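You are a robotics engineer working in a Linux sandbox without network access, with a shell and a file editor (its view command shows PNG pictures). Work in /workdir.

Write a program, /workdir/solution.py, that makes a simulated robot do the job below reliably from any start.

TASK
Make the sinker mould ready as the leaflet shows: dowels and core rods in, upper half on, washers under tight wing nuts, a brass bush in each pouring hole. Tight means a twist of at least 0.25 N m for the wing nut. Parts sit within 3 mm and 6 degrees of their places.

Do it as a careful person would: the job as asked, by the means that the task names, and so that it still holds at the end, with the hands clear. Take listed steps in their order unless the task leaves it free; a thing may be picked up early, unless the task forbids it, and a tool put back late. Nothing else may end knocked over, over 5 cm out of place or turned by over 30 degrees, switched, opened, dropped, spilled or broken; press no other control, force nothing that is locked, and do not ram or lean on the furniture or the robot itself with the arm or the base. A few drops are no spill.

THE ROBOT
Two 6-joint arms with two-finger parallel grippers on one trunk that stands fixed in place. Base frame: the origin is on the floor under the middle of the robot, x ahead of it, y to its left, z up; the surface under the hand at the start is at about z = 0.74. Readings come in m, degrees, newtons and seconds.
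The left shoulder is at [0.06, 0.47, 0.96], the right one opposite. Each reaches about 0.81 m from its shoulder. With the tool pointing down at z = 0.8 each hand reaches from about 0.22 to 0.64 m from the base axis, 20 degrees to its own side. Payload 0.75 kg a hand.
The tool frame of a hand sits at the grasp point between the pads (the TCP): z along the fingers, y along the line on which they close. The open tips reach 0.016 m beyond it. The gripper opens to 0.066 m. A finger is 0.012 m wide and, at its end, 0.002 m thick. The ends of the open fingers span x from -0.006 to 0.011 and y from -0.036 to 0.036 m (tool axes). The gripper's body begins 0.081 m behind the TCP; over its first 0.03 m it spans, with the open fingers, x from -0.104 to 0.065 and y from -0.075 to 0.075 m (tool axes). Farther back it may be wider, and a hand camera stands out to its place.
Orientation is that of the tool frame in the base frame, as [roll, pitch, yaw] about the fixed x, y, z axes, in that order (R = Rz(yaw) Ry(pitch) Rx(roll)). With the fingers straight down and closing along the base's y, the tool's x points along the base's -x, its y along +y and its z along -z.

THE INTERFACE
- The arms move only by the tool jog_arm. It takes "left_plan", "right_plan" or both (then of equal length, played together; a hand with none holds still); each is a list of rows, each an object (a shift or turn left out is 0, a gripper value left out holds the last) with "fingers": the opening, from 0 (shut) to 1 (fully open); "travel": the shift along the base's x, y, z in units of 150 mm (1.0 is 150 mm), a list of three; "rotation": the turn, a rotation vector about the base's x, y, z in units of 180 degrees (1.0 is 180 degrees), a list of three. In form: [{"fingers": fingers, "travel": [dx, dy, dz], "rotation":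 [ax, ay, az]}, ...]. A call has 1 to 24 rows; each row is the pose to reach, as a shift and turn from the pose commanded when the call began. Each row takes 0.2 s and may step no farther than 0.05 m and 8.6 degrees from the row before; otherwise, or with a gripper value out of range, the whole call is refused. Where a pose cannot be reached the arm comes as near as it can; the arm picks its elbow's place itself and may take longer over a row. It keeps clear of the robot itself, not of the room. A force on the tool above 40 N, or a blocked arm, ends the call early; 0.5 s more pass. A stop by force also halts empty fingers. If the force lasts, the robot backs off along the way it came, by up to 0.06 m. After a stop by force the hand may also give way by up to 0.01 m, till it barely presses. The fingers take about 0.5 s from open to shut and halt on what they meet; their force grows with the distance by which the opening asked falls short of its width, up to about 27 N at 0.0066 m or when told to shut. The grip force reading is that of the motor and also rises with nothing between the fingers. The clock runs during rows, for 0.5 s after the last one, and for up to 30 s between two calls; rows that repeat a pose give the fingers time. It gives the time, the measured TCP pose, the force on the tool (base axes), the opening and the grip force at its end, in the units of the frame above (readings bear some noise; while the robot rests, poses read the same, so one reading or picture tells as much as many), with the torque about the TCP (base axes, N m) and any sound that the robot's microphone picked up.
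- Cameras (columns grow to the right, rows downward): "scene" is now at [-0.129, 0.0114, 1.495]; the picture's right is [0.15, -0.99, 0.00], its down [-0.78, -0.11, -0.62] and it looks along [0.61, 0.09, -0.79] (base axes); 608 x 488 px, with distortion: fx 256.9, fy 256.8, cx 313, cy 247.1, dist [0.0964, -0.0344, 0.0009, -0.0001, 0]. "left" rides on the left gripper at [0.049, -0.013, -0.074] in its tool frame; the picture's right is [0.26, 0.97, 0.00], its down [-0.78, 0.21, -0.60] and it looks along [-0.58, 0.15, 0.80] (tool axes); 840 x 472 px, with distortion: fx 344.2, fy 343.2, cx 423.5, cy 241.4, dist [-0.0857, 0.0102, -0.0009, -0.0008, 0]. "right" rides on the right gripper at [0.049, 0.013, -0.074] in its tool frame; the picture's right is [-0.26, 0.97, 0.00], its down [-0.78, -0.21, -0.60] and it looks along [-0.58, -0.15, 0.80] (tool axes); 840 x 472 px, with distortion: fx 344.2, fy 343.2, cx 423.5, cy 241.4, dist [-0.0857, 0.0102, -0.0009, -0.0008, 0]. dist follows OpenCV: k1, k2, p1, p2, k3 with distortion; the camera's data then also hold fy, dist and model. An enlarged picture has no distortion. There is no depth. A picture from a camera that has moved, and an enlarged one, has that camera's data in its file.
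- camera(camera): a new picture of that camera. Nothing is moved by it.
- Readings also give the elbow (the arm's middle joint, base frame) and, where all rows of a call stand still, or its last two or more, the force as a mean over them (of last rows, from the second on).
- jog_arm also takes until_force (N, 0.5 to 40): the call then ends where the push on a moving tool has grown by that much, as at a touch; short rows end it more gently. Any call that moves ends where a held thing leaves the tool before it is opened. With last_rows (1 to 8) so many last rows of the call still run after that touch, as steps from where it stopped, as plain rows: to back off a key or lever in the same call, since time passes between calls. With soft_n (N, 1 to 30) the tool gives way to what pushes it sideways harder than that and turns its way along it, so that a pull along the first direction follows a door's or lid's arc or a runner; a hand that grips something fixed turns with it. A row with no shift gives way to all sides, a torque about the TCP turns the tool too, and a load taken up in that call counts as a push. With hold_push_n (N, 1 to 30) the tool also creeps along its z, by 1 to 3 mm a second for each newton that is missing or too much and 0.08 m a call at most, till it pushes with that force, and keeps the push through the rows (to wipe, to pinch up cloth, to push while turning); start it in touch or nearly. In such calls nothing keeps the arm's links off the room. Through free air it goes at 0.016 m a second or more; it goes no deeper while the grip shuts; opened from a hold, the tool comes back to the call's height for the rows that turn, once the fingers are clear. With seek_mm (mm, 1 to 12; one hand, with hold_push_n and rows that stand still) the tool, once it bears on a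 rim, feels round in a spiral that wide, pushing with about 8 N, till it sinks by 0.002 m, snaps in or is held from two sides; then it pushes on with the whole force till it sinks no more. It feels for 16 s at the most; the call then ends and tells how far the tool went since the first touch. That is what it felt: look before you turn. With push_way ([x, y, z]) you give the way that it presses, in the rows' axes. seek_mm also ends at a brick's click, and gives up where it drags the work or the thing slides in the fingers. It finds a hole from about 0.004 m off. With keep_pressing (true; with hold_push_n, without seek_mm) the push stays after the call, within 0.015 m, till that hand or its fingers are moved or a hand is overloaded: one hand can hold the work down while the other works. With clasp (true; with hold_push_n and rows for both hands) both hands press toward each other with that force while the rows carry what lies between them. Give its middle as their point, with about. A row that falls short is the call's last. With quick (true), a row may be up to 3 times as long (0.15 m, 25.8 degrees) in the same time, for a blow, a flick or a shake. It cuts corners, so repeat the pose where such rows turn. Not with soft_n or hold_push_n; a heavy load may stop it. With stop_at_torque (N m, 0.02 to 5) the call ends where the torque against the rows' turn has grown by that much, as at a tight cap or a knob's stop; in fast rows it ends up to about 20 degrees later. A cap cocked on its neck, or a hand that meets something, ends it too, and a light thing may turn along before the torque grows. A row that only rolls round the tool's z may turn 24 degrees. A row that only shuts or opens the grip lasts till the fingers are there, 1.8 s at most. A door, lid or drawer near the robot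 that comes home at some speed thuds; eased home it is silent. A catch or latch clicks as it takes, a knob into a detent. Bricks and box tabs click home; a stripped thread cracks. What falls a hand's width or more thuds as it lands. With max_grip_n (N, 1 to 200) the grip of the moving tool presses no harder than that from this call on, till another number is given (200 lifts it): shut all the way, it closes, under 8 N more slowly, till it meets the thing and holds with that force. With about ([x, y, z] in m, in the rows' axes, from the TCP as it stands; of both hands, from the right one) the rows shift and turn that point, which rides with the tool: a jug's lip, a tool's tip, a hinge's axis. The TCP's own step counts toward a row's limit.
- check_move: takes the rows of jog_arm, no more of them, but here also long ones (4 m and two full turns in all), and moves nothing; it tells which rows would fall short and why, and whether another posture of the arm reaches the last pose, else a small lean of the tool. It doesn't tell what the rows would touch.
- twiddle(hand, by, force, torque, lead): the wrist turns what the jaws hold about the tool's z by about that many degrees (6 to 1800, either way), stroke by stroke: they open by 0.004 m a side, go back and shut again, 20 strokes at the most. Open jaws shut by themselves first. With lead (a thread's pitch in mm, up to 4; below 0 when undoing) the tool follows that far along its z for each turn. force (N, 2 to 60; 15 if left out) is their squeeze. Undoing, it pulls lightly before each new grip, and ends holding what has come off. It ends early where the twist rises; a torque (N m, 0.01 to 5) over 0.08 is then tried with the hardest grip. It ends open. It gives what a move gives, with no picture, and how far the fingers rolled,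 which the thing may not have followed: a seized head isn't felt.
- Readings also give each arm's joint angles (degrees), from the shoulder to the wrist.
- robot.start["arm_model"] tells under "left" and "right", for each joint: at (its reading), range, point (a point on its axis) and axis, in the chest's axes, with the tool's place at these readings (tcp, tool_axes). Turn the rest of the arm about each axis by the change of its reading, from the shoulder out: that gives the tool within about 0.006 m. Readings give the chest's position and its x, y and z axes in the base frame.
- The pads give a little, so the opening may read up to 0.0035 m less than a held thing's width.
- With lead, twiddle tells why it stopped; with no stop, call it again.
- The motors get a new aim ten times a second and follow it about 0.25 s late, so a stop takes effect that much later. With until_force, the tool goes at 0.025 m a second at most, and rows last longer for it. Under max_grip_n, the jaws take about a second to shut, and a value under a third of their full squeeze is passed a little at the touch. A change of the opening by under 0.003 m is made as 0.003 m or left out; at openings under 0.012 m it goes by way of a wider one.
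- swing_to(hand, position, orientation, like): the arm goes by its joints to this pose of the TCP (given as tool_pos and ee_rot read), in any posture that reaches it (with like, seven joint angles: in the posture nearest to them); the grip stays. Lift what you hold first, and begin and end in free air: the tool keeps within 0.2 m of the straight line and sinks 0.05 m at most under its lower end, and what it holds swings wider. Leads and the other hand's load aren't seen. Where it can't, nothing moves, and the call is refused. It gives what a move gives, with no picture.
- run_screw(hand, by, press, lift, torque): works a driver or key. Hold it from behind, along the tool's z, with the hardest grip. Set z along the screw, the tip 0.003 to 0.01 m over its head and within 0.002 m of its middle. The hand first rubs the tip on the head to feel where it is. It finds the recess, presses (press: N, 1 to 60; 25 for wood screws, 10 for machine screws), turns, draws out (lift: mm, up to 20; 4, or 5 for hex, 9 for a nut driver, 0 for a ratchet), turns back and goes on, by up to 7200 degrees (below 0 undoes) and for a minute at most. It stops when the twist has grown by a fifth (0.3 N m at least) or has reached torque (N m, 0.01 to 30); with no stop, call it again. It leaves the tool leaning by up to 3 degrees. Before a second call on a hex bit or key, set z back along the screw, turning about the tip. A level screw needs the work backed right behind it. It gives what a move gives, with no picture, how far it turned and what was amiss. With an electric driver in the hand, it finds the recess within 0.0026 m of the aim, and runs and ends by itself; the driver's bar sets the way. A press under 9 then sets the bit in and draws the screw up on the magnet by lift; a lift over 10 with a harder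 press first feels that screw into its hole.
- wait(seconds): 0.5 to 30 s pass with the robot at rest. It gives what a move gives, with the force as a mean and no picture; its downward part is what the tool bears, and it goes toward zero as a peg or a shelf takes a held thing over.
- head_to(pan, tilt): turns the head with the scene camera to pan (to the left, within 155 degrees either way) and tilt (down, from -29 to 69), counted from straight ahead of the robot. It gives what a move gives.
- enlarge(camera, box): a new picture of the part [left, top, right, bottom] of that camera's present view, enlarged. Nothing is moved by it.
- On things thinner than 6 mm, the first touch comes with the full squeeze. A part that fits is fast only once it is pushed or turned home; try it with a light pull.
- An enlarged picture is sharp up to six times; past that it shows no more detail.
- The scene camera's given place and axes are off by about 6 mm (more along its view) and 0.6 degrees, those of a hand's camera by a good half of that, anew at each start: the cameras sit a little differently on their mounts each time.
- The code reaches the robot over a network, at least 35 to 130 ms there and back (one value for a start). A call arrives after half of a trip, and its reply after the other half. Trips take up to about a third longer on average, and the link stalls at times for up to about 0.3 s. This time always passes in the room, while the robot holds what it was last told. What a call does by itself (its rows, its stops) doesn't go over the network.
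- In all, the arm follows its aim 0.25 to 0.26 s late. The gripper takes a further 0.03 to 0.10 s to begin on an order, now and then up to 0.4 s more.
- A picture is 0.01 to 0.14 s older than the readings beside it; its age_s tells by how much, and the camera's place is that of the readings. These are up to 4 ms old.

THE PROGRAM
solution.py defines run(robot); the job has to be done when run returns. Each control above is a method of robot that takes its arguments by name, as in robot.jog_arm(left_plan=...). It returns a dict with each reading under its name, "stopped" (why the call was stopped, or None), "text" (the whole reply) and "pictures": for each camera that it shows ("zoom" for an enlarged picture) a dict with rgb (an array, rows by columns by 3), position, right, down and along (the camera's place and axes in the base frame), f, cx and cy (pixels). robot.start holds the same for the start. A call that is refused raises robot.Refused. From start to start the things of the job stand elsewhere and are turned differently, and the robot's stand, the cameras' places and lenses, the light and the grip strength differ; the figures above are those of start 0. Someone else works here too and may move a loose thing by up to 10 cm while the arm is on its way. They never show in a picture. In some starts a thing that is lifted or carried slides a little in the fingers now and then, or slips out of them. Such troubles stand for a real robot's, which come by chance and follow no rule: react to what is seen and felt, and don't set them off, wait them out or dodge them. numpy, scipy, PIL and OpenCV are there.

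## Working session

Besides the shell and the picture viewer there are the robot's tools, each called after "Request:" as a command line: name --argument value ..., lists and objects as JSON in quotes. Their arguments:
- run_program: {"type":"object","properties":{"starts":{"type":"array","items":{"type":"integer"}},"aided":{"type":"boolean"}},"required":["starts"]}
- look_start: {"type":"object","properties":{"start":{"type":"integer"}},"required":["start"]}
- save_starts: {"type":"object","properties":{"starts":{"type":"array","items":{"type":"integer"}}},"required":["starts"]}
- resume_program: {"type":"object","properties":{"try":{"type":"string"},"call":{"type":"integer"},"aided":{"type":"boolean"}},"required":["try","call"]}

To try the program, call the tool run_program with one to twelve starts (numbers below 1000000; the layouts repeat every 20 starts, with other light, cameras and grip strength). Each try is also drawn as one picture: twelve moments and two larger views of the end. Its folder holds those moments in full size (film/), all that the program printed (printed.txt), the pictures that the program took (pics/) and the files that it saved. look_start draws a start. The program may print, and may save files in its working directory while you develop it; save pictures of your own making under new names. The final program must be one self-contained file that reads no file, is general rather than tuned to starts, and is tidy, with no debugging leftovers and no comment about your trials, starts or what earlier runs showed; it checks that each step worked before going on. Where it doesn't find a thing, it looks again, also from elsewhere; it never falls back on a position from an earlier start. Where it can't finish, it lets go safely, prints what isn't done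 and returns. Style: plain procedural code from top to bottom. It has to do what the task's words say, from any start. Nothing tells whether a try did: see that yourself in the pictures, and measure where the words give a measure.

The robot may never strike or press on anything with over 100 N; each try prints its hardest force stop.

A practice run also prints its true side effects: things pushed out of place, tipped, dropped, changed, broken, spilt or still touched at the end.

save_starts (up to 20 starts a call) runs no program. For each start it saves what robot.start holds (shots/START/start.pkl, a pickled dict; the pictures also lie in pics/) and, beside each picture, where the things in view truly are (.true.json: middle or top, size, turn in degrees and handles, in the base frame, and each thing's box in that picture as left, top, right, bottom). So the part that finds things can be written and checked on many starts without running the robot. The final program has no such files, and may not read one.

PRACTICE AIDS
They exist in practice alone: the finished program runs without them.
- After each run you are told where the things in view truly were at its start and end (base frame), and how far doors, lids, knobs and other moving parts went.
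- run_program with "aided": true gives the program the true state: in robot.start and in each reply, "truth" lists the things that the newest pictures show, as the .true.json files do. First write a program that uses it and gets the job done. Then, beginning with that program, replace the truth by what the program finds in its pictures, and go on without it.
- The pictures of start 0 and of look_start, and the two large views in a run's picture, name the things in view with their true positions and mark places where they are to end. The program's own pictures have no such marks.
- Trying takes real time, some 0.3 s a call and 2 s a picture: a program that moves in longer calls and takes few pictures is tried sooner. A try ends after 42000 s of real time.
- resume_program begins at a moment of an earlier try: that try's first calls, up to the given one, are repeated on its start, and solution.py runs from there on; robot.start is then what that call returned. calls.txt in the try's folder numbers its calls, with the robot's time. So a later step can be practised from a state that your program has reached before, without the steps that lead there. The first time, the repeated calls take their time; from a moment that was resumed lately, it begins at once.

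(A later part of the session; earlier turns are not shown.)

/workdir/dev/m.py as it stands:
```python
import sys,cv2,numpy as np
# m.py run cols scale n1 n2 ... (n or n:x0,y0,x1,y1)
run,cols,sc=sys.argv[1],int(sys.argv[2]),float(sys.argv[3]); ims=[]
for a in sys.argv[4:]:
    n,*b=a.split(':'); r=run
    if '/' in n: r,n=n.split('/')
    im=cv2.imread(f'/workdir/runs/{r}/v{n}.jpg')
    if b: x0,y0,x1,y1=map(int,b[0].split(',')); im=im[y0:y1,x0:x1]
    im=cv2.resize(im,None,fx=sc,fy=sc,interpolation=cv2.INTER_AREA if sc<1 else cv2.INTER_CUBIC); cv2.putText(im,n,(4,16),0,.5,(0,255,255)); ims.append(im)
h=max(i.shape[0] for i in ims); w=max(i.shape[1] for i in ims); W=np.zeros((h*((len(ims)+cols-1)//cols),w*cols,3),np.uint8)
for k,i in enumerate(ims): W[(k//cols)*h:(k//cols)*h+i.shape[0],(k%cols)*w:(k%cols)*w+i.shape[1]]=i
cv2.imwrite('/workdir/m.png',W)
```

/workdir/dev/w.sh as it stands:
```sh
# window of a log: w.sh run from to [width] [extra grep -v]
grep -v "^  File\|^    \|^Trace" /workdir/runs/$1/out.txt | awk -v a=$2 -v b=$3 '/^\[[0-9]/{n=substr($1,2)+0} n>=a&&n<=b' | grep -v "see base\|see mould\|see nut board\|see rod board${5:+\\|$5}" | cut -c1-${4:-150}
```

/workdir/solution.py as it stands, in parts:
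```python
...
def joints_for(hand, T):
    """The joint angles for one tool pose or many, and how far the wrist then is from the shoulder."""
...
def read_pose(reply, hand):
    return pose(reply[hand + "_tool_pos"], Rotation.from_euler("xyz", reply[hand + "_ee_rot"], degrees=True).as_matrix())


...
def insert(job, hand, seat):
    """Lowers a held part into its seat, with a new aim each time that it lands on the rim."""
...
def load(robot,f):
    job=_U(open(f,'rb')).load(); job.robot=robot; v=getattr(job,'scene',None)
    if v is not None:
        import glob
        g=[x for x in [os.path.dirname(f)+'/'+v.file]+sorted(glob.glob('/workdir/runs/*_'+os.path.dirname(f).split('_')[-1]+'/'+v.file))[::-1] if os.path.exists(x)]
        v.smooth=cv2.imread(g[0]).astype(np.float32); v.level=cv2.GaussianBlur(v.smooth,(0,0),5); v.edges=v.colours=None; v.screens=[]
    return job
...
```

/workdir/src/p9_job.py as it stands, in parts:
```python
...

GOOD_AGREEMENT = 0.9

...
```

```bash
cd /workdir; sed -i 's/^GOOD_AGREEMENT = 0.9/GOOD_AGREEMENT = 0.75/' src/p9_job.py; cat > dev/rd.py <<'E'
import sys,pickle; sys.path.insert(0,'/workdir')
from solution import *
# rd.py run hand a b : readings
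L=pickle.load(open(f'/workdir/runs/{sys.argv[1]}/log.pkl','rb')); h=sys.argv[2]
for n in range(int(sys.argv[3]),int(sys.argv[4])+1):
    k,a,r=L[n]
    if h+'_tool_pos' in r and (h+'_plan' in a or a.get('hand')==h):
        T=read_pose(r,h); q,re=joints_for(h,T)
        print(n,k[:3],len(a.get(h+'_plan',[])),(T[:3,3]*1e3).round().astype(int),'z',T[:3,2].round(2),'reach %.3f'%re,'F',np.round(r[h+'_wrist_force']).astype(int),'o%.1f'%(r[h+'_opening']*1e3),(r['stopped'] or '')[:20])
E
python3 dev/rd.py 034_start101 right 128 142; bash dev/w.sh 034_start101 124 138 120 | head -5; python3 dev/rd.py 034_start110 left 86 99;  bash dev/w.sh 034_start110 80 96 120 | head -4; bash dev/w.sh 034_start102 205 236 120 | tail -7
```

```text
128 jog 3 [484 106 776] z [ 0.57  0.38 -0.73] reach 0.590 F [ -6 -32   1] o53.0 
129 jog 3 [483 107 776] z [ 0.57  0.38 -0.73] reach 0.589 F [ 6 12  0] o52.8 
130 jog 2 [483 107 776] z [ 0.57  0.38 -0.72] reach 0.589 F [ 9 15 -1] o52.8 
131 jog 1 [484 106 774] z [ 0.58  0.38 -0.72] reach 0.589 F [ 8 16 -3] o66.0 
132 jog 10 [483 108 842] z [ 0.58  0.38 -0.72] reach 0.589 F [-2 -4 -5] o66.0 
134 jog 10 [335 -17 831] z [ 0.06  0.04 -1.  ] reach 0.522 F [2 3 4] o66.0 
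136 jog 5 [336 -18 795] z [ 0.06  0.04 -1.  ] reach 0.519 F [1 3 3] o66.0 
137 jog 6 [336 -18 770] z [ 0.06  0.04 -1.  ] reach 0.518 F [2 2 4] o66.0 
138 jog 1 [336 -18 770] z [ 0.06  0.04 -1.  ] reach 0.518 F [1 4 6] o51.9 
139 jog 3 [345 -18 769] z [ 0.06  0.02 -1.  ] reach 0.523 F [-24 -14   1] o51.9 
140 jog 3 [359 -19 769] z [ 0.08  0.02 -1.  ] reach 0.529 F [-25 -16   2] o52.1 
141 jog 3 [363 -19 768] z [ 0.07  0.02 -1.  ] reach 0.534 F [ 5 10  3] o51.9 stopped in row 3 (ri
142 jog 1 [363 -19 768] z [ 0.07  0.02 -1.  ] reach 0.533 F [5 9 0] o66.0 
[131]   jaws 66.0 -> 66.0 N 0.0
[133]   base at [425.7, 22.9] 37.9
[133] DRAG right -1 6 tool z [ 0.  0. -1.] to [477.55  35.88  46.3 ]
[138]   jaws 0.0 -> 51.9 N 33.0
!! the right arm stopped: stopped in row 3 (right hand): the force on the tool passed its limit at 40 N (the readings ar
86 jog 3 [342  60 774] z [ 0.21 -0.07 -0.98] reach 0.464 F [ 12 -22 -14] o52.8 
87 jog 2 [342  60 774] z [ 0.21 -0.07 -0.98] reach 0.464 F [ 1 -2 -4] o52.4 
88 jog 2 [342  60 774] z [ 0.21 -0.07 -0.98] reach 0.464 F [ 1  0 -4] o52.4 
89 jog 1 [342  60 774] z [ 0.21 -0.07 -0.98] reach 0.464 F [ 0  0 -1] o66.0 
90 jog 10 [344  62 843] z [ 0.22 -0.06 -0.97] reach 0.470 F [ 0  1 -6] o66.0 
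92 jog 9 [501 -65 831] z [ 0.55 -0.37 -0.75] reach 0.568 F [-7 12  3] o66.0 
94 jog 6 [501 -69 799] z [ 0.55 -0.37 -0.75] reach 0.570 F [-8 14  5] o66.0 
95 jog 7 [500 -70 775] z [ 0.54 -0.38 -0.75] reach 0.572 F [-9 14  4] o66.0 
96 jog 1 [501 -69 775] z [ 0.54 -0.38 -0.75] reach 0.571 F [-10  15   5] o52.0 
97 jog 3 [490 -83 772] z [ 0.54 -0.39 -0.74] reach 0.575 F [-2 27  1] o52.4 
98 jog 3 [479 -96 771] z [ 0.53 -0.41 -0.75] reach 0.579 F [-2 24 -3] o52.4 
99 jog 3 [ 471 -109  770] z [ 0.51 -0.42 -0.75] reach 0.584 F [-4 29 -1] o52.8 
[89]   jaws 66.0 -> 66.0 N 0.2
[91]   base at [438.1, 13.4] 143.3
[91] DRAG left -1 8 tool z [-0.64  0.   -0.77] to [422.52 -38.65 126.86]
[96]   jaws 0.0 -> 52.0 N 33.1
[222]   see dowel held 0.78 w44 [-0.2, -0.1, 0.2, 0.4, -0.3, -0.0] err[2.1, -2.7, -3.6] tilt 1/2
[227]   see dowel held 0.75 w44 [-0.0, 0.0, 0.1, 0.2, 0.5, 0.2] err[1.1, -2.7, -3.7] tilt 2/3
[227]   misfit [[1.0, 2.9, 26.4]] F [ 6.4 11.2  8. ]
[230]   misfit [[1.4, 3.0, 26.1]] F [ -7.1 -14.3   7.7]
[233]   misfit [[1.6, 3.1, 26.1]] F [ -7.8 -12.4  10.5]
[236]   misfit [[2.5, 4.0, 25.8]] F [ 6.3  8.3 15.8]
!! the right arm stopped: stopped (right hand): the force on the tool passed its limit at 40 N (the readings are from af
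```

```bash
cd /workdir; bash dev/w.sh 034_start102 152 222 125 "UNSEATED\|jaws" | head -40;  python3 dev/m.py 034_start102 3 0.5 $(ls runs/034_start102 | grep "^v" | tr -d 'v.jpg' | sort -n | awk '$1>=165 && $1<=240' | sed -n '1,4p;$p') 034_start103/101
```

```text
[152]   see upper  0.84 w304 [-0.2, 0.0, -0.2, -0.2, 0.6, 0.1] err[-3.2, -6.6, 0.2] tilt 0/0
[152] SURVEY doubts []
[152] PICK dowel#4 [364.8, -210.1, 755.0] up [0.02, 0.0, 1.0] right grip 36 cost 0.2/0.1
[154]   see dowel  0.76 w64 [1.9, 0.4, -0.5, 2.5, -4.2, 0.1] err[-1.4, -4.6, -0.2] tilt 6/0
[156]   see dowel  0.74 w68 [0.6, 0.5, -0.9, -0.2, 0.6, 0.4] err[-0.9, -4.3, -1.1] tilt 6/0
[164]   see dowel held 0.68 w43 [-0.0, -3.4, 0.6, -0.8, 5.6, 0.0] err[-2.0, -4.5, -1.3] tilt 1/1
[164] INSERT [-89.0, 33.0, 32.0]
[166]   see dowel held 0.71 w39 [-2.5, -1.0, 2.2, 3.3, -4.9, -0.6] err[0.4, -10.6, -1.9] tilt 6/1
[171]   see dowel held 0.73 w39 [-0.6, -0.2, 1.2, 0.2, 0.5, 0.6] err[0.3, -9.4, -5.0] tilt 1/5
[171]   misfit [[1.3, 0.6, 19.0]] F [3.  7.  0.5]
[174]   misfit [[-0.5, -0.2, 15.3]] F [ 6.  10.7 -0.1]
[177]   misfit [[0.2, 1.2, 20.7]] F [4.  9.1 1.2]
[180]   misfit [[-0.0, 0.3, 17.9]] F [5.4 9.6 0.8]
[181]   misfit [[-0.2, -0.0, 14.9]] F [5.2 9.1 1.3]
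[182]   misfit [[-0.2, -0.1, 11.5]] F [4.8 9.4 0.9]
[182]   misfit [[-0.2, -0.1, 11.5]] F [4.8 9.4 0.9]
[182]   misfit [[-0.2, -0.1, 11.5]] F [4.8 9.4 0.9]
[183]   misfit [[0.7, 0.9, 9.5]] F [ 5.3 10.   7. ]
[184]   misfit [[1.6, 1.7, 9.6]] F [ -8.1 -18.1  12.4]
[185]   misfit [[1.9, 3.0, 9.4]] F [ 2.4  5.3 14. ]
[189]   see dowel  0.68 w55 [1.9, 5.5, 7.2, -1.7, -2.6, 0.0] err[1.3, -8.3, -7.8] tilt 3/0
!! the dowel does not sit right
[189] CLEAR
[203]   see upper  0.84 w305 [0.1, -0.0, -0.1, -0.0, 0.1, -0.0] err[-2.9, -6.7, 0.0] tilt 0/0
[203] discover scene ['dowel#4']
[203] SURVEY doubts ['dowel#4']
[205] inspect dowel#4 True [326.2, 8.8, 782.0] [67.3, -57.6, -36.9] err[68.5, -65.8, -41.9] tilt 92/0
[205] PICK dowel#3 [490.3, -121.5, 766.3] up [0.03, -0.01, 1.0] right grip 36 cost 0.3/0.2
[208]   see dowel  0.71 w64 [-0.0, 0.6, -0.1, 0.7, 1.4, -0.5] err[-1.6, -5.7, -0.6] tilt 0/0
[210]   see dowel  0.75 w68 [0.1, 0.2, -0.1, 0.0, 0.7, 0.0] err[-1.6, -5.5, -0.8] tilt 1/0
[220]   see dowel held 0.73 w45 [-1.5, -4.0, 2.0, 2.1, -0.9, -0.0] err[-0.5, -5.5, -2.2] tilt 2/1
[220] INSERT [-89.0, 33.0, 32.0]
[222]   see dowel held 0.78 w44 [-0.2, -0.1, 0.2, 0.4, -0.3, -0.0] err[2.1, -2.7, -3.6] tilt 1/2
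```

View /workdir/m.png

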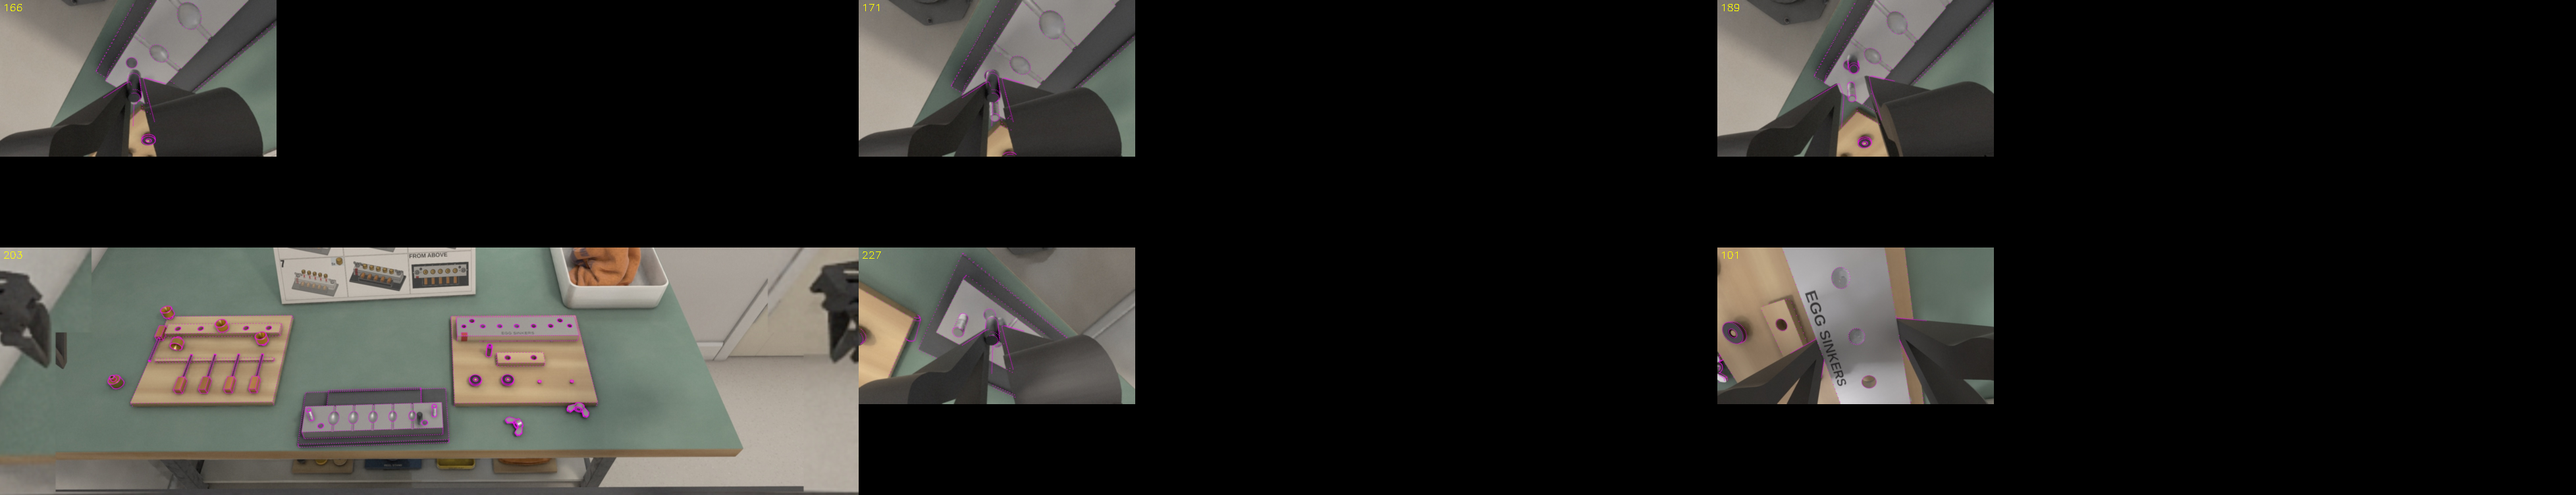

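```bash
cd /workdir; wc -l src/*.py; ls dev; cat dev/mk.sh
```

```text
   167 src/p1_geom.py
    99 src/p2_forms.py
   120 src/p3_arm.py
   356 src/p4_see.py
   338 src/p5_find.py
   385 src/p6_plan.py
   167 src/p7_move.py
   428 src/p8_handle.py
   351 src/p9_job.py
  2411 total
aid.py
all.sh
an1.py
an2.py
an3.py
an4.py
an5.py
an6.py
ba.py
ba2.py
ba_all.sh
cal.py
col.py
col2.py
crops.py
dbg.py
dims.json
dims.py
dr.py
e0.py
e1.py
e10.py
e11.py
e2.py
e3.py
e4.py
e5.py
e6.py
e7.py
e8.py
e9.py
ed.py
exp1.py
exp2.py
exp3.py
exp4.py
exp5.py
fing.json
fing.py
grip.py
jl.py
kerr.py
kfit.py
kin.py
logwrap.py
m.py
mk.sh
mock.py
mocks.sh
mount.pkl
nutfit.py
nutfit2.py
nuts.py
nuts0.pkl
o.sh
p_geom.py
rd.py
replay.py
s.py
s.sh
sag.py
seated.py
sl.py
stuck.py
t1.py
t2.py
t3.py
t4.py
t5.py
t6.py
t7.py
trace.py
tri.py
undef.py
util.py
w.sh
cd /workdir; if [ "$1" = e0 ]; then cat src/p[1-9]_*.py dev/aid.py > solution.py; else cat src/p[1-9]_*.py dev/aid.py dev/trace.py dev/$1.py dev/logwrap.py > solution.py; fi; python3 dev/undef.py
```

```bash
cd /workdir; cat src/p9_job.py
```

```text
# ---------------------------------------------------------------- knowing where everything is

GOOD_AGREEMENT = 0.75


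def new_job(robot):
    job = Record(robot=robot, arms={}, things=[], front=0.22, clutter=np.full(MAP_SIZE, TABLE, np.float32),
                 dice=np.random.default_rng(0), strokes=0, drawn_to=np.zeros(3))
    for kind in FITTINGS[:3] + tuple(kind for kind, count in PARTS.items() for _ in range(count)):
        first = FIRST_THING + 6 * len(job.things)
        job.things.append(Record(kind=kind, slot=slice(first, first + 6), T=None, hand=None, seat=None, stud=None, tries=0))
    job.base = job.things[0]
    for hand in HANDS:
        read = read_pose(robot.start, hand)
        job.arms[hand] = Record(read=read, mount=inverse(read) @ camera_pose(robot.start["pictures"][hand]),
                                aim=joints_for(hand, read)[0], held=None, load=0, asked=FULL_OPENING, astray=True, parked=False)
    forget(job)
    note_readings(job, robot.start)
    return job


def forget(job):
    """Goes back to what is known without any picture, but for the rough places of the large things."""
    job.error, job.P = np.zeros(FIRST_THING), np.zeros((job.things[-1].slot.stop,) * 2)
    job.green, job.hints, job.mistakes, job.calibrated = {}, [], [], False
    job.P[SCENE, SCENE] = doubt(6, 0.55)
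    for hand in HANDS:
        job.P[ZEROS[hand], ZEROS[hand]] = np.diag(np.array([0.8, 0.4, 0.4, 2.6, 2.6, 2.6]) * DEG) ** 2
        job.P[STAND[hand], STAND[hand]] = doubt(np.array([9, 3, 2]), np.array([0.3, 0.4, 0.05]))
        job.P[LOCAL[hand], LOCAL[hand]] = LOCAL_DOUBT
        job.P[MOUNT[hand], MOUNT[hand]] = doubt(np.array([3, 3.2, 4.5]), 0.3)
    for thing in job.things:
        thing.sure = thing.surveyed = False
        if thing.T is not None and thing.kind in LARGE:
            shake(job, thing, 5, 1)
        else:
            thing.T = None
    carry_along(job)


def survey(job):
    """With the hands out of the way, checks each thing's place in the scene camera's view and looks for the missing."""
    for hand in HANDS:
        park(job, hand)
    view = job.scene = scene_view(job)
    for thing in known(job, *LARGE):
        if not follow_up(job, view, thing, (1, 0.4), (5, 2.5)):
            lose(job, thing)
    for thing in loose(job):
        found = thing.stud is None and sight(job, view, thing)
        if found and not found.good:
            lose(job, thing)
    job.front = front_edge(job, view)
    discover(job, view)
    chart_clutter(job, view)
    for thing in known(job):
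        thing.surveyed = True


def study_all(job, views):
    """Learns from a hand's first views, trying other orders of them if they don't come to agree."""
    def memory():
        return job.error.copy(), job.P.copy(), [thing.T for thing in job.things]

    def recall(error, P, places):
        job.error, job.P = error.copy(), P.copy()
        for thing, T in zip(job.things, places):
            thing.T = T

    before, outcomes = memory(), []
    order = sorted(views, key=lambda view: -sum(weight ** 0.5 for _, weight in large_in(job, view)))
    for first in range(len(views)):
        recall(*before)
        fits = [found for view in order[first:] + order[:first] for found in study(job, view, rough=True)]
        large_in(job, views[-1])
        outcomes.append((sum(found.weight * found.support for found in fits) / sum([found.weight for found in fits], 1), memory()))
        if outcomes[-1][0] > GOOD_AGREEMENT:
            break
    recall(*max(outcomes, key=lambda outcome: outcome[0])[1])


def calibrate(job):
    """Shows each hand's camera the bench from several sides, which tells how the arm differs from its readings."""
    for hand, side in zip(HANDS, (1, -1)):
        views = []
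        for x, y, yaw, lean in ((0.36, 0.13, -140, 0), (0.4, 0.1, -70, -20), (0.42, 0.3, -20, -30),
                                (0.42, 0.35, 50, 15), (0.4, 0.2, 100, 0)):
            travel(job, hand, pose([x, side * y, TABLE + 0.16]) @ spin(2, side * yaw * DEG) @ spin(1, lean * DEG) @ DOWN)
            views.append(hand_view(job, hand))
        study_all(job, views)
    job.calibrated = True
    chart_clutter(job, job.scene)


def view_from_above(job, point, distance=0.075, anew=False):
    """Takes a hand over a point and gives its view, if one gets there."""
    hand, T = pose_over(job, point, distance, FULL_OPENING, anew)
    if hand is None:
        return None
    travel(job, hand, T, FULL_OPENING)
    return look(job, hand)


def inspect(job, thing):
    """Takes a close look at a part, from two sides if need be; one that is not there counts as missing."""
    for anew in (False, True):
        view = view_from_above(job, thing.T[:3, 3], anew=anew)
        if view and (follow_up(job, view, thing, (1, 1), (5, 4)) if thing.kind == "upper" else identify(job, view, thing)):
            thing.sure = True
            break
    else:
        job.mistakes.append((thing.kind, thing.T[:3, 3]))
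        thing.T, thing.surveyed = None, False
    if view:
        discover(job, view)


def inspect_all(job):
    """Inspects each part that has not had a close look since it moved, and the places where missing ones last were."""
    last = SHOULDER["right"]
    for _ in range(50):
        things = [thing for thing in loose(job) if not thing.sure and thing.stud is None]
        if things:
            thing = min(things, key=lambda thing: np.linalg.norm(thing.T[:3, 3] - last))
            last = thing.T[:3, 3]
            inspect(job, thing)
        elif job.hints:
            kind, T = job.hints.pop()
            T[2, 3] = floor_under(job, lambda _: T[:3, 3]) + 0.01
            taken = any(np.linalg.norm((thing.T - T)[:2, 3]) < 0.01 for thing in loose(job, kind))
            if kind in PARTS and missing(job, kind) and not taken:
                believe(job, missing(job, kind)[0], T, doubt(5, 5))


def search_bench(job, kind):
    """Goes over the bench with the hands' cameras until nothing of a kind is missing."""
    job.mistakes = []
    for x, way in ((job.front + 0.08, 1), (job.front + 0.22, -1)):
        for y in np.arange(-0.52, 0.53, 0.13) * way:
            view = missing(job, kind) and view_from_above(job, np.array([x, y, TABLE + 0.02]), 0.11, anew=True)
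            if view:
                discover(job, view)
                inspect_all(job)


def take_stock(job):
    survey(job)
    if not job.calibrated:
        calibrate(job)
    for thing in job.things[:3]:
        if thing.T is None:
            search_bench(job, thing.kind)
    if job.base.T is None:
        raise Trouble("the mould is not found")
    inspect_all(job)


# ---------------------------------------------------------------- the job

# How often a part is picked up, the base is drawn, and a trouble may follow another with no part seated between them.
MOST_TRIES, MOST_STROKES, MOST_IDLE = 14, 12, 12


def free_seats(job, kind):
    taken = [thing.seat for thing in job.things if thing.kind == kind and thing.seat is not None]
    return [seat for seat in SEATS[kind] if all(np.linalg.norm(gap(seat, other)[:3]) > 0.01 for other in taken)]


def lies_on_mould(job, thing):
    return (np.abs(apply(inverse(job.base.T), thing.T[:3, 3])[:2]) < (0.13, 0.055)).all()


def move_part(job, things, seats, barred=0):
    """Takes one of some parts a step toward one of the seats, or to a parking place; tells whether any has a grip."""
    kind = things[0].kind
    route = plan_route(job, kind, [job.base.T @ seat for seat in seats], barred)
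    move = min((best_move(job, thing, route) for thing in things), key=lambda move: move.cost - 20 * lies_on_mould(job, move.thing))
    if move.cost == np.inf:
        return False
    thing, hand = move.thing, pick_up(job, move, route)
    index, turned = best_place(job, hand, route)
    if index >= len(seats):
        set_down(job, hand, route, index, turned)
    elif kind == "nut":
        start_nut(job, hand, seats[index])
    else:
        insert(job, hand, seats[index] @ turned)
        believe_on_base(job, thing, seats[index] @ turned, SEAT_PLAY[kind])
        let_go(job, hand)
        for _ in range(3):
            if kind == "upper" and sticks(job, thing):
                bear_on(job, thing, np.array([np.sign(thing.T[2, 0]) * 84, -6, 8]) * MM, 12)
        if not note_seat(job, thing, seats):
            raise Trouble(f"the {kind} does not sit right")
    return True


def make_room(job, things):
    """Helps with parts that can't be taken to a free seat: frees another seat, or takes a neighbour or a part aside."""
    def distance(other):
        return min(np.linalg.norm((other.T - thing.T)[:2, 3]) for thing in things) - FORMS[other.kind].radius

    kind = things[0].kind
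    seats = free_seats(job, kind)
    for other in known(job, kind) if kind in ("dowel", "rod", "bush") else ():
        seat = other.seat
        if seat is not None and other.tries < MOST_TRIES:
            other.seat = None
            route = plan_route(job, kind, [job.base.T @ seat])
            if any(best_move(job, thing, route).cost < np.inf for thing in things) and move_part(job, [other], seats):
                return
            other.seat = seat
    barred = sum(np.linalg.norm(MAP_POINTS - thing.T[:2, 3], axis=-1) < 0.08 for thing in things).astype(np.float32)
    for other in sorted((other for other in loose(job) if other not in things), key=distance):
        if distance(other) < 0.015 and other.stud is None and move_part(job, [other], [], barred):
            return
    slide_aside(job, min(things, key=lambda thing: thing.tries))


def search_seats(job, kind):
    """Looks whether a part that is missing is in a seat after all."""
    for seat in free_seats(job, kind):
        for thing in missing(job, kind)[:1]:
            view = view_from_above(job, (job.base.T @ seat)[:3, 3], anew=True)
            believe_on_base(job, thing, raised(seat, 4 * MM * (kind == "nut")), SEAT_PLAY[kind])
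            if view and kind == "nut" and find_on_stud(job, view, thing, seat, vague=True):
                thing.stud = seat
            elif view and kind != "nut" and follow_up(job, view, thing, (0.3, 1), (1, 3)):
                thing.sure = True
            else:
                thing.T = None


def fit_kind(job, kind):
    """Takes all parts of a kind to their seats."""
    while free_seats(job, kind):
        inspect_all(job)
        for search_there in (search_seats, search_bench):
            if not loose(job, kind):
                search_there(job, kind)
        if kind != "nut" and any(note_seat(job, thing, free_seats(job, kind)) for thing in loose(job, kind)):
            continue
        things = [thing for thing in loose(job, kind) if thing.tries < MOST_TRIES]
        started = [thing for thing in things if thing.stud is not None]
        if not things:
            raise Trouble(f"no {kind} is to be had")
        if started:
            run_down(job, started[0])
        elif not move_part(job, things, free_seats(job, kind)):
            make_room(job, things)


def bring_mould_near(job):
    """Draws the base to where the hands can work on it, after taking the parts on its way aside."""
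    before = job.strokes
    while job.strokes < MOST_STROKES and np.linalg.norm(job.base.T[:3, 3] - job.drawn_to) > 0.02:
        strokes = plan_drags(job)
        if not strokes:
            job.drawn_to = job.base.T[:3, 3]
            break
        swept = swept_cells(strokes)
        in_way = [thing for thing in loose(job) if swept.ravel()[cells_of(apply(thing.T, FORMS[thing.kind].point))].any()]
        if not any(move_part(job, [thing], [], cv2.dilate(swept, disc(10))) for thing in in_way if not thing.tries):
            job.strokes += 1
            drag(job, strokes[0])
        inspect_all(job)
    if job.strokes > before:
        take_stock(job)


def check_seated(job, kind):
    """Looks whether the seated parts of a kind still sit right; one that does not is loose again."""
    view = None
    for thing in sorted(known(job, kind), key=lambda thing: thing.seat[0, 3]):
        seat = min(SEATS[kind], key=lambda seat: np.linalg.norm(gap(seat, thing.seat)[:3]))
        local = seat @ spin(2, yaw_of(inverse(seat) @ thing.seat))
        for tries in range(view is None, 3):
            view = view_from_above(job, (job.base.T @ seat)[:3, 3], anew=tries > 1) if tries else view
            believe_on_base(job, thing, local, SEAT_PLAY[kind])
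            thing.sure = not view or bool(follow_up(job, view, thing, (0.3, 1), (3, 10)))
            if note_seat(job, thing, [seat]):
                break
        else:
            thing.sure = False
            raise Trouble(f"a {kind} has left its seat")


def free_hand(job, hand):
    """After a trouble, lifts a hand clear and has it set down what it still holds."""
    arm = job.arms[hand]
    if arm.held and not is_gripping(arm):
        lose(job, arm.held)
        arm.held, arm.load = None, 0
    if not arm.held and is_gripping(arm):
        set_jaws(job, hand, arm.opening + 6 * MM)
    arm.astray |= not arm.parked
    regain(job, hand)
    if arm.held:
        find_held(job, hand, look(job, hand))
        try:
            route = plan_route(job, arm.held.kind, [])
            place = best_place(job, hand, route)
        except Trouble:
            route = plan_route(job, arm.held.kind, [], tilts=[pose(R=place_of(job, arm.held)[:3, :3])])
            place = best_place(job, hand, route)
        set_down(job, hand, route, *place)


def do_job(job):
    take_stock(job)
    bring_mould_near(job)
    for kind in PARTS:
        if kind == "upper" and any(not lies_on_mould(job, upper) for upper in loose(job, kind)):
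            check_seated(job, "dowel")
            check_seated(job, "rod")
        fit_kind(job, kind)
    check_seated(job, "bush")


def clear_hands(job):
    for _ in range(4):
        try:
            for hand in HANDS:
                free_hand(job, hand)
            for hand in HANDS:
                park(job, hand)
            return
        except (Trouble, job.robot.Refused) as trouble:
            print(trouble)


def run(robot):
    job = new_job(robot)
    robot.head_to(pan=0, tilt=52)
    most_left, idle = np.inf, 0
    while idle < MOST_IDLE:
        try:
            do_job(job)
            break
        except (Trouble, robot.Refused) as trouble:
            print(trouble)
        left = sum(len(free_seats(job, kind)) for kind in PARTS)
        most_left, idle = min(left, most_left), 0 if left < most_left else idle + 1
        clear_hands(job)
        if idle % 4 == 3 and not any(arm.held for arm in job.arms.values()):
            forget(job)
    clear_hands(job)
    undone = [f"{len(free_seats(job, kind))} {kind}" for kind in PARTS if free_seats(job, kind)]
    print("Not in place: " + ", ".join(undone) if undone else "The mould is ready.")
```

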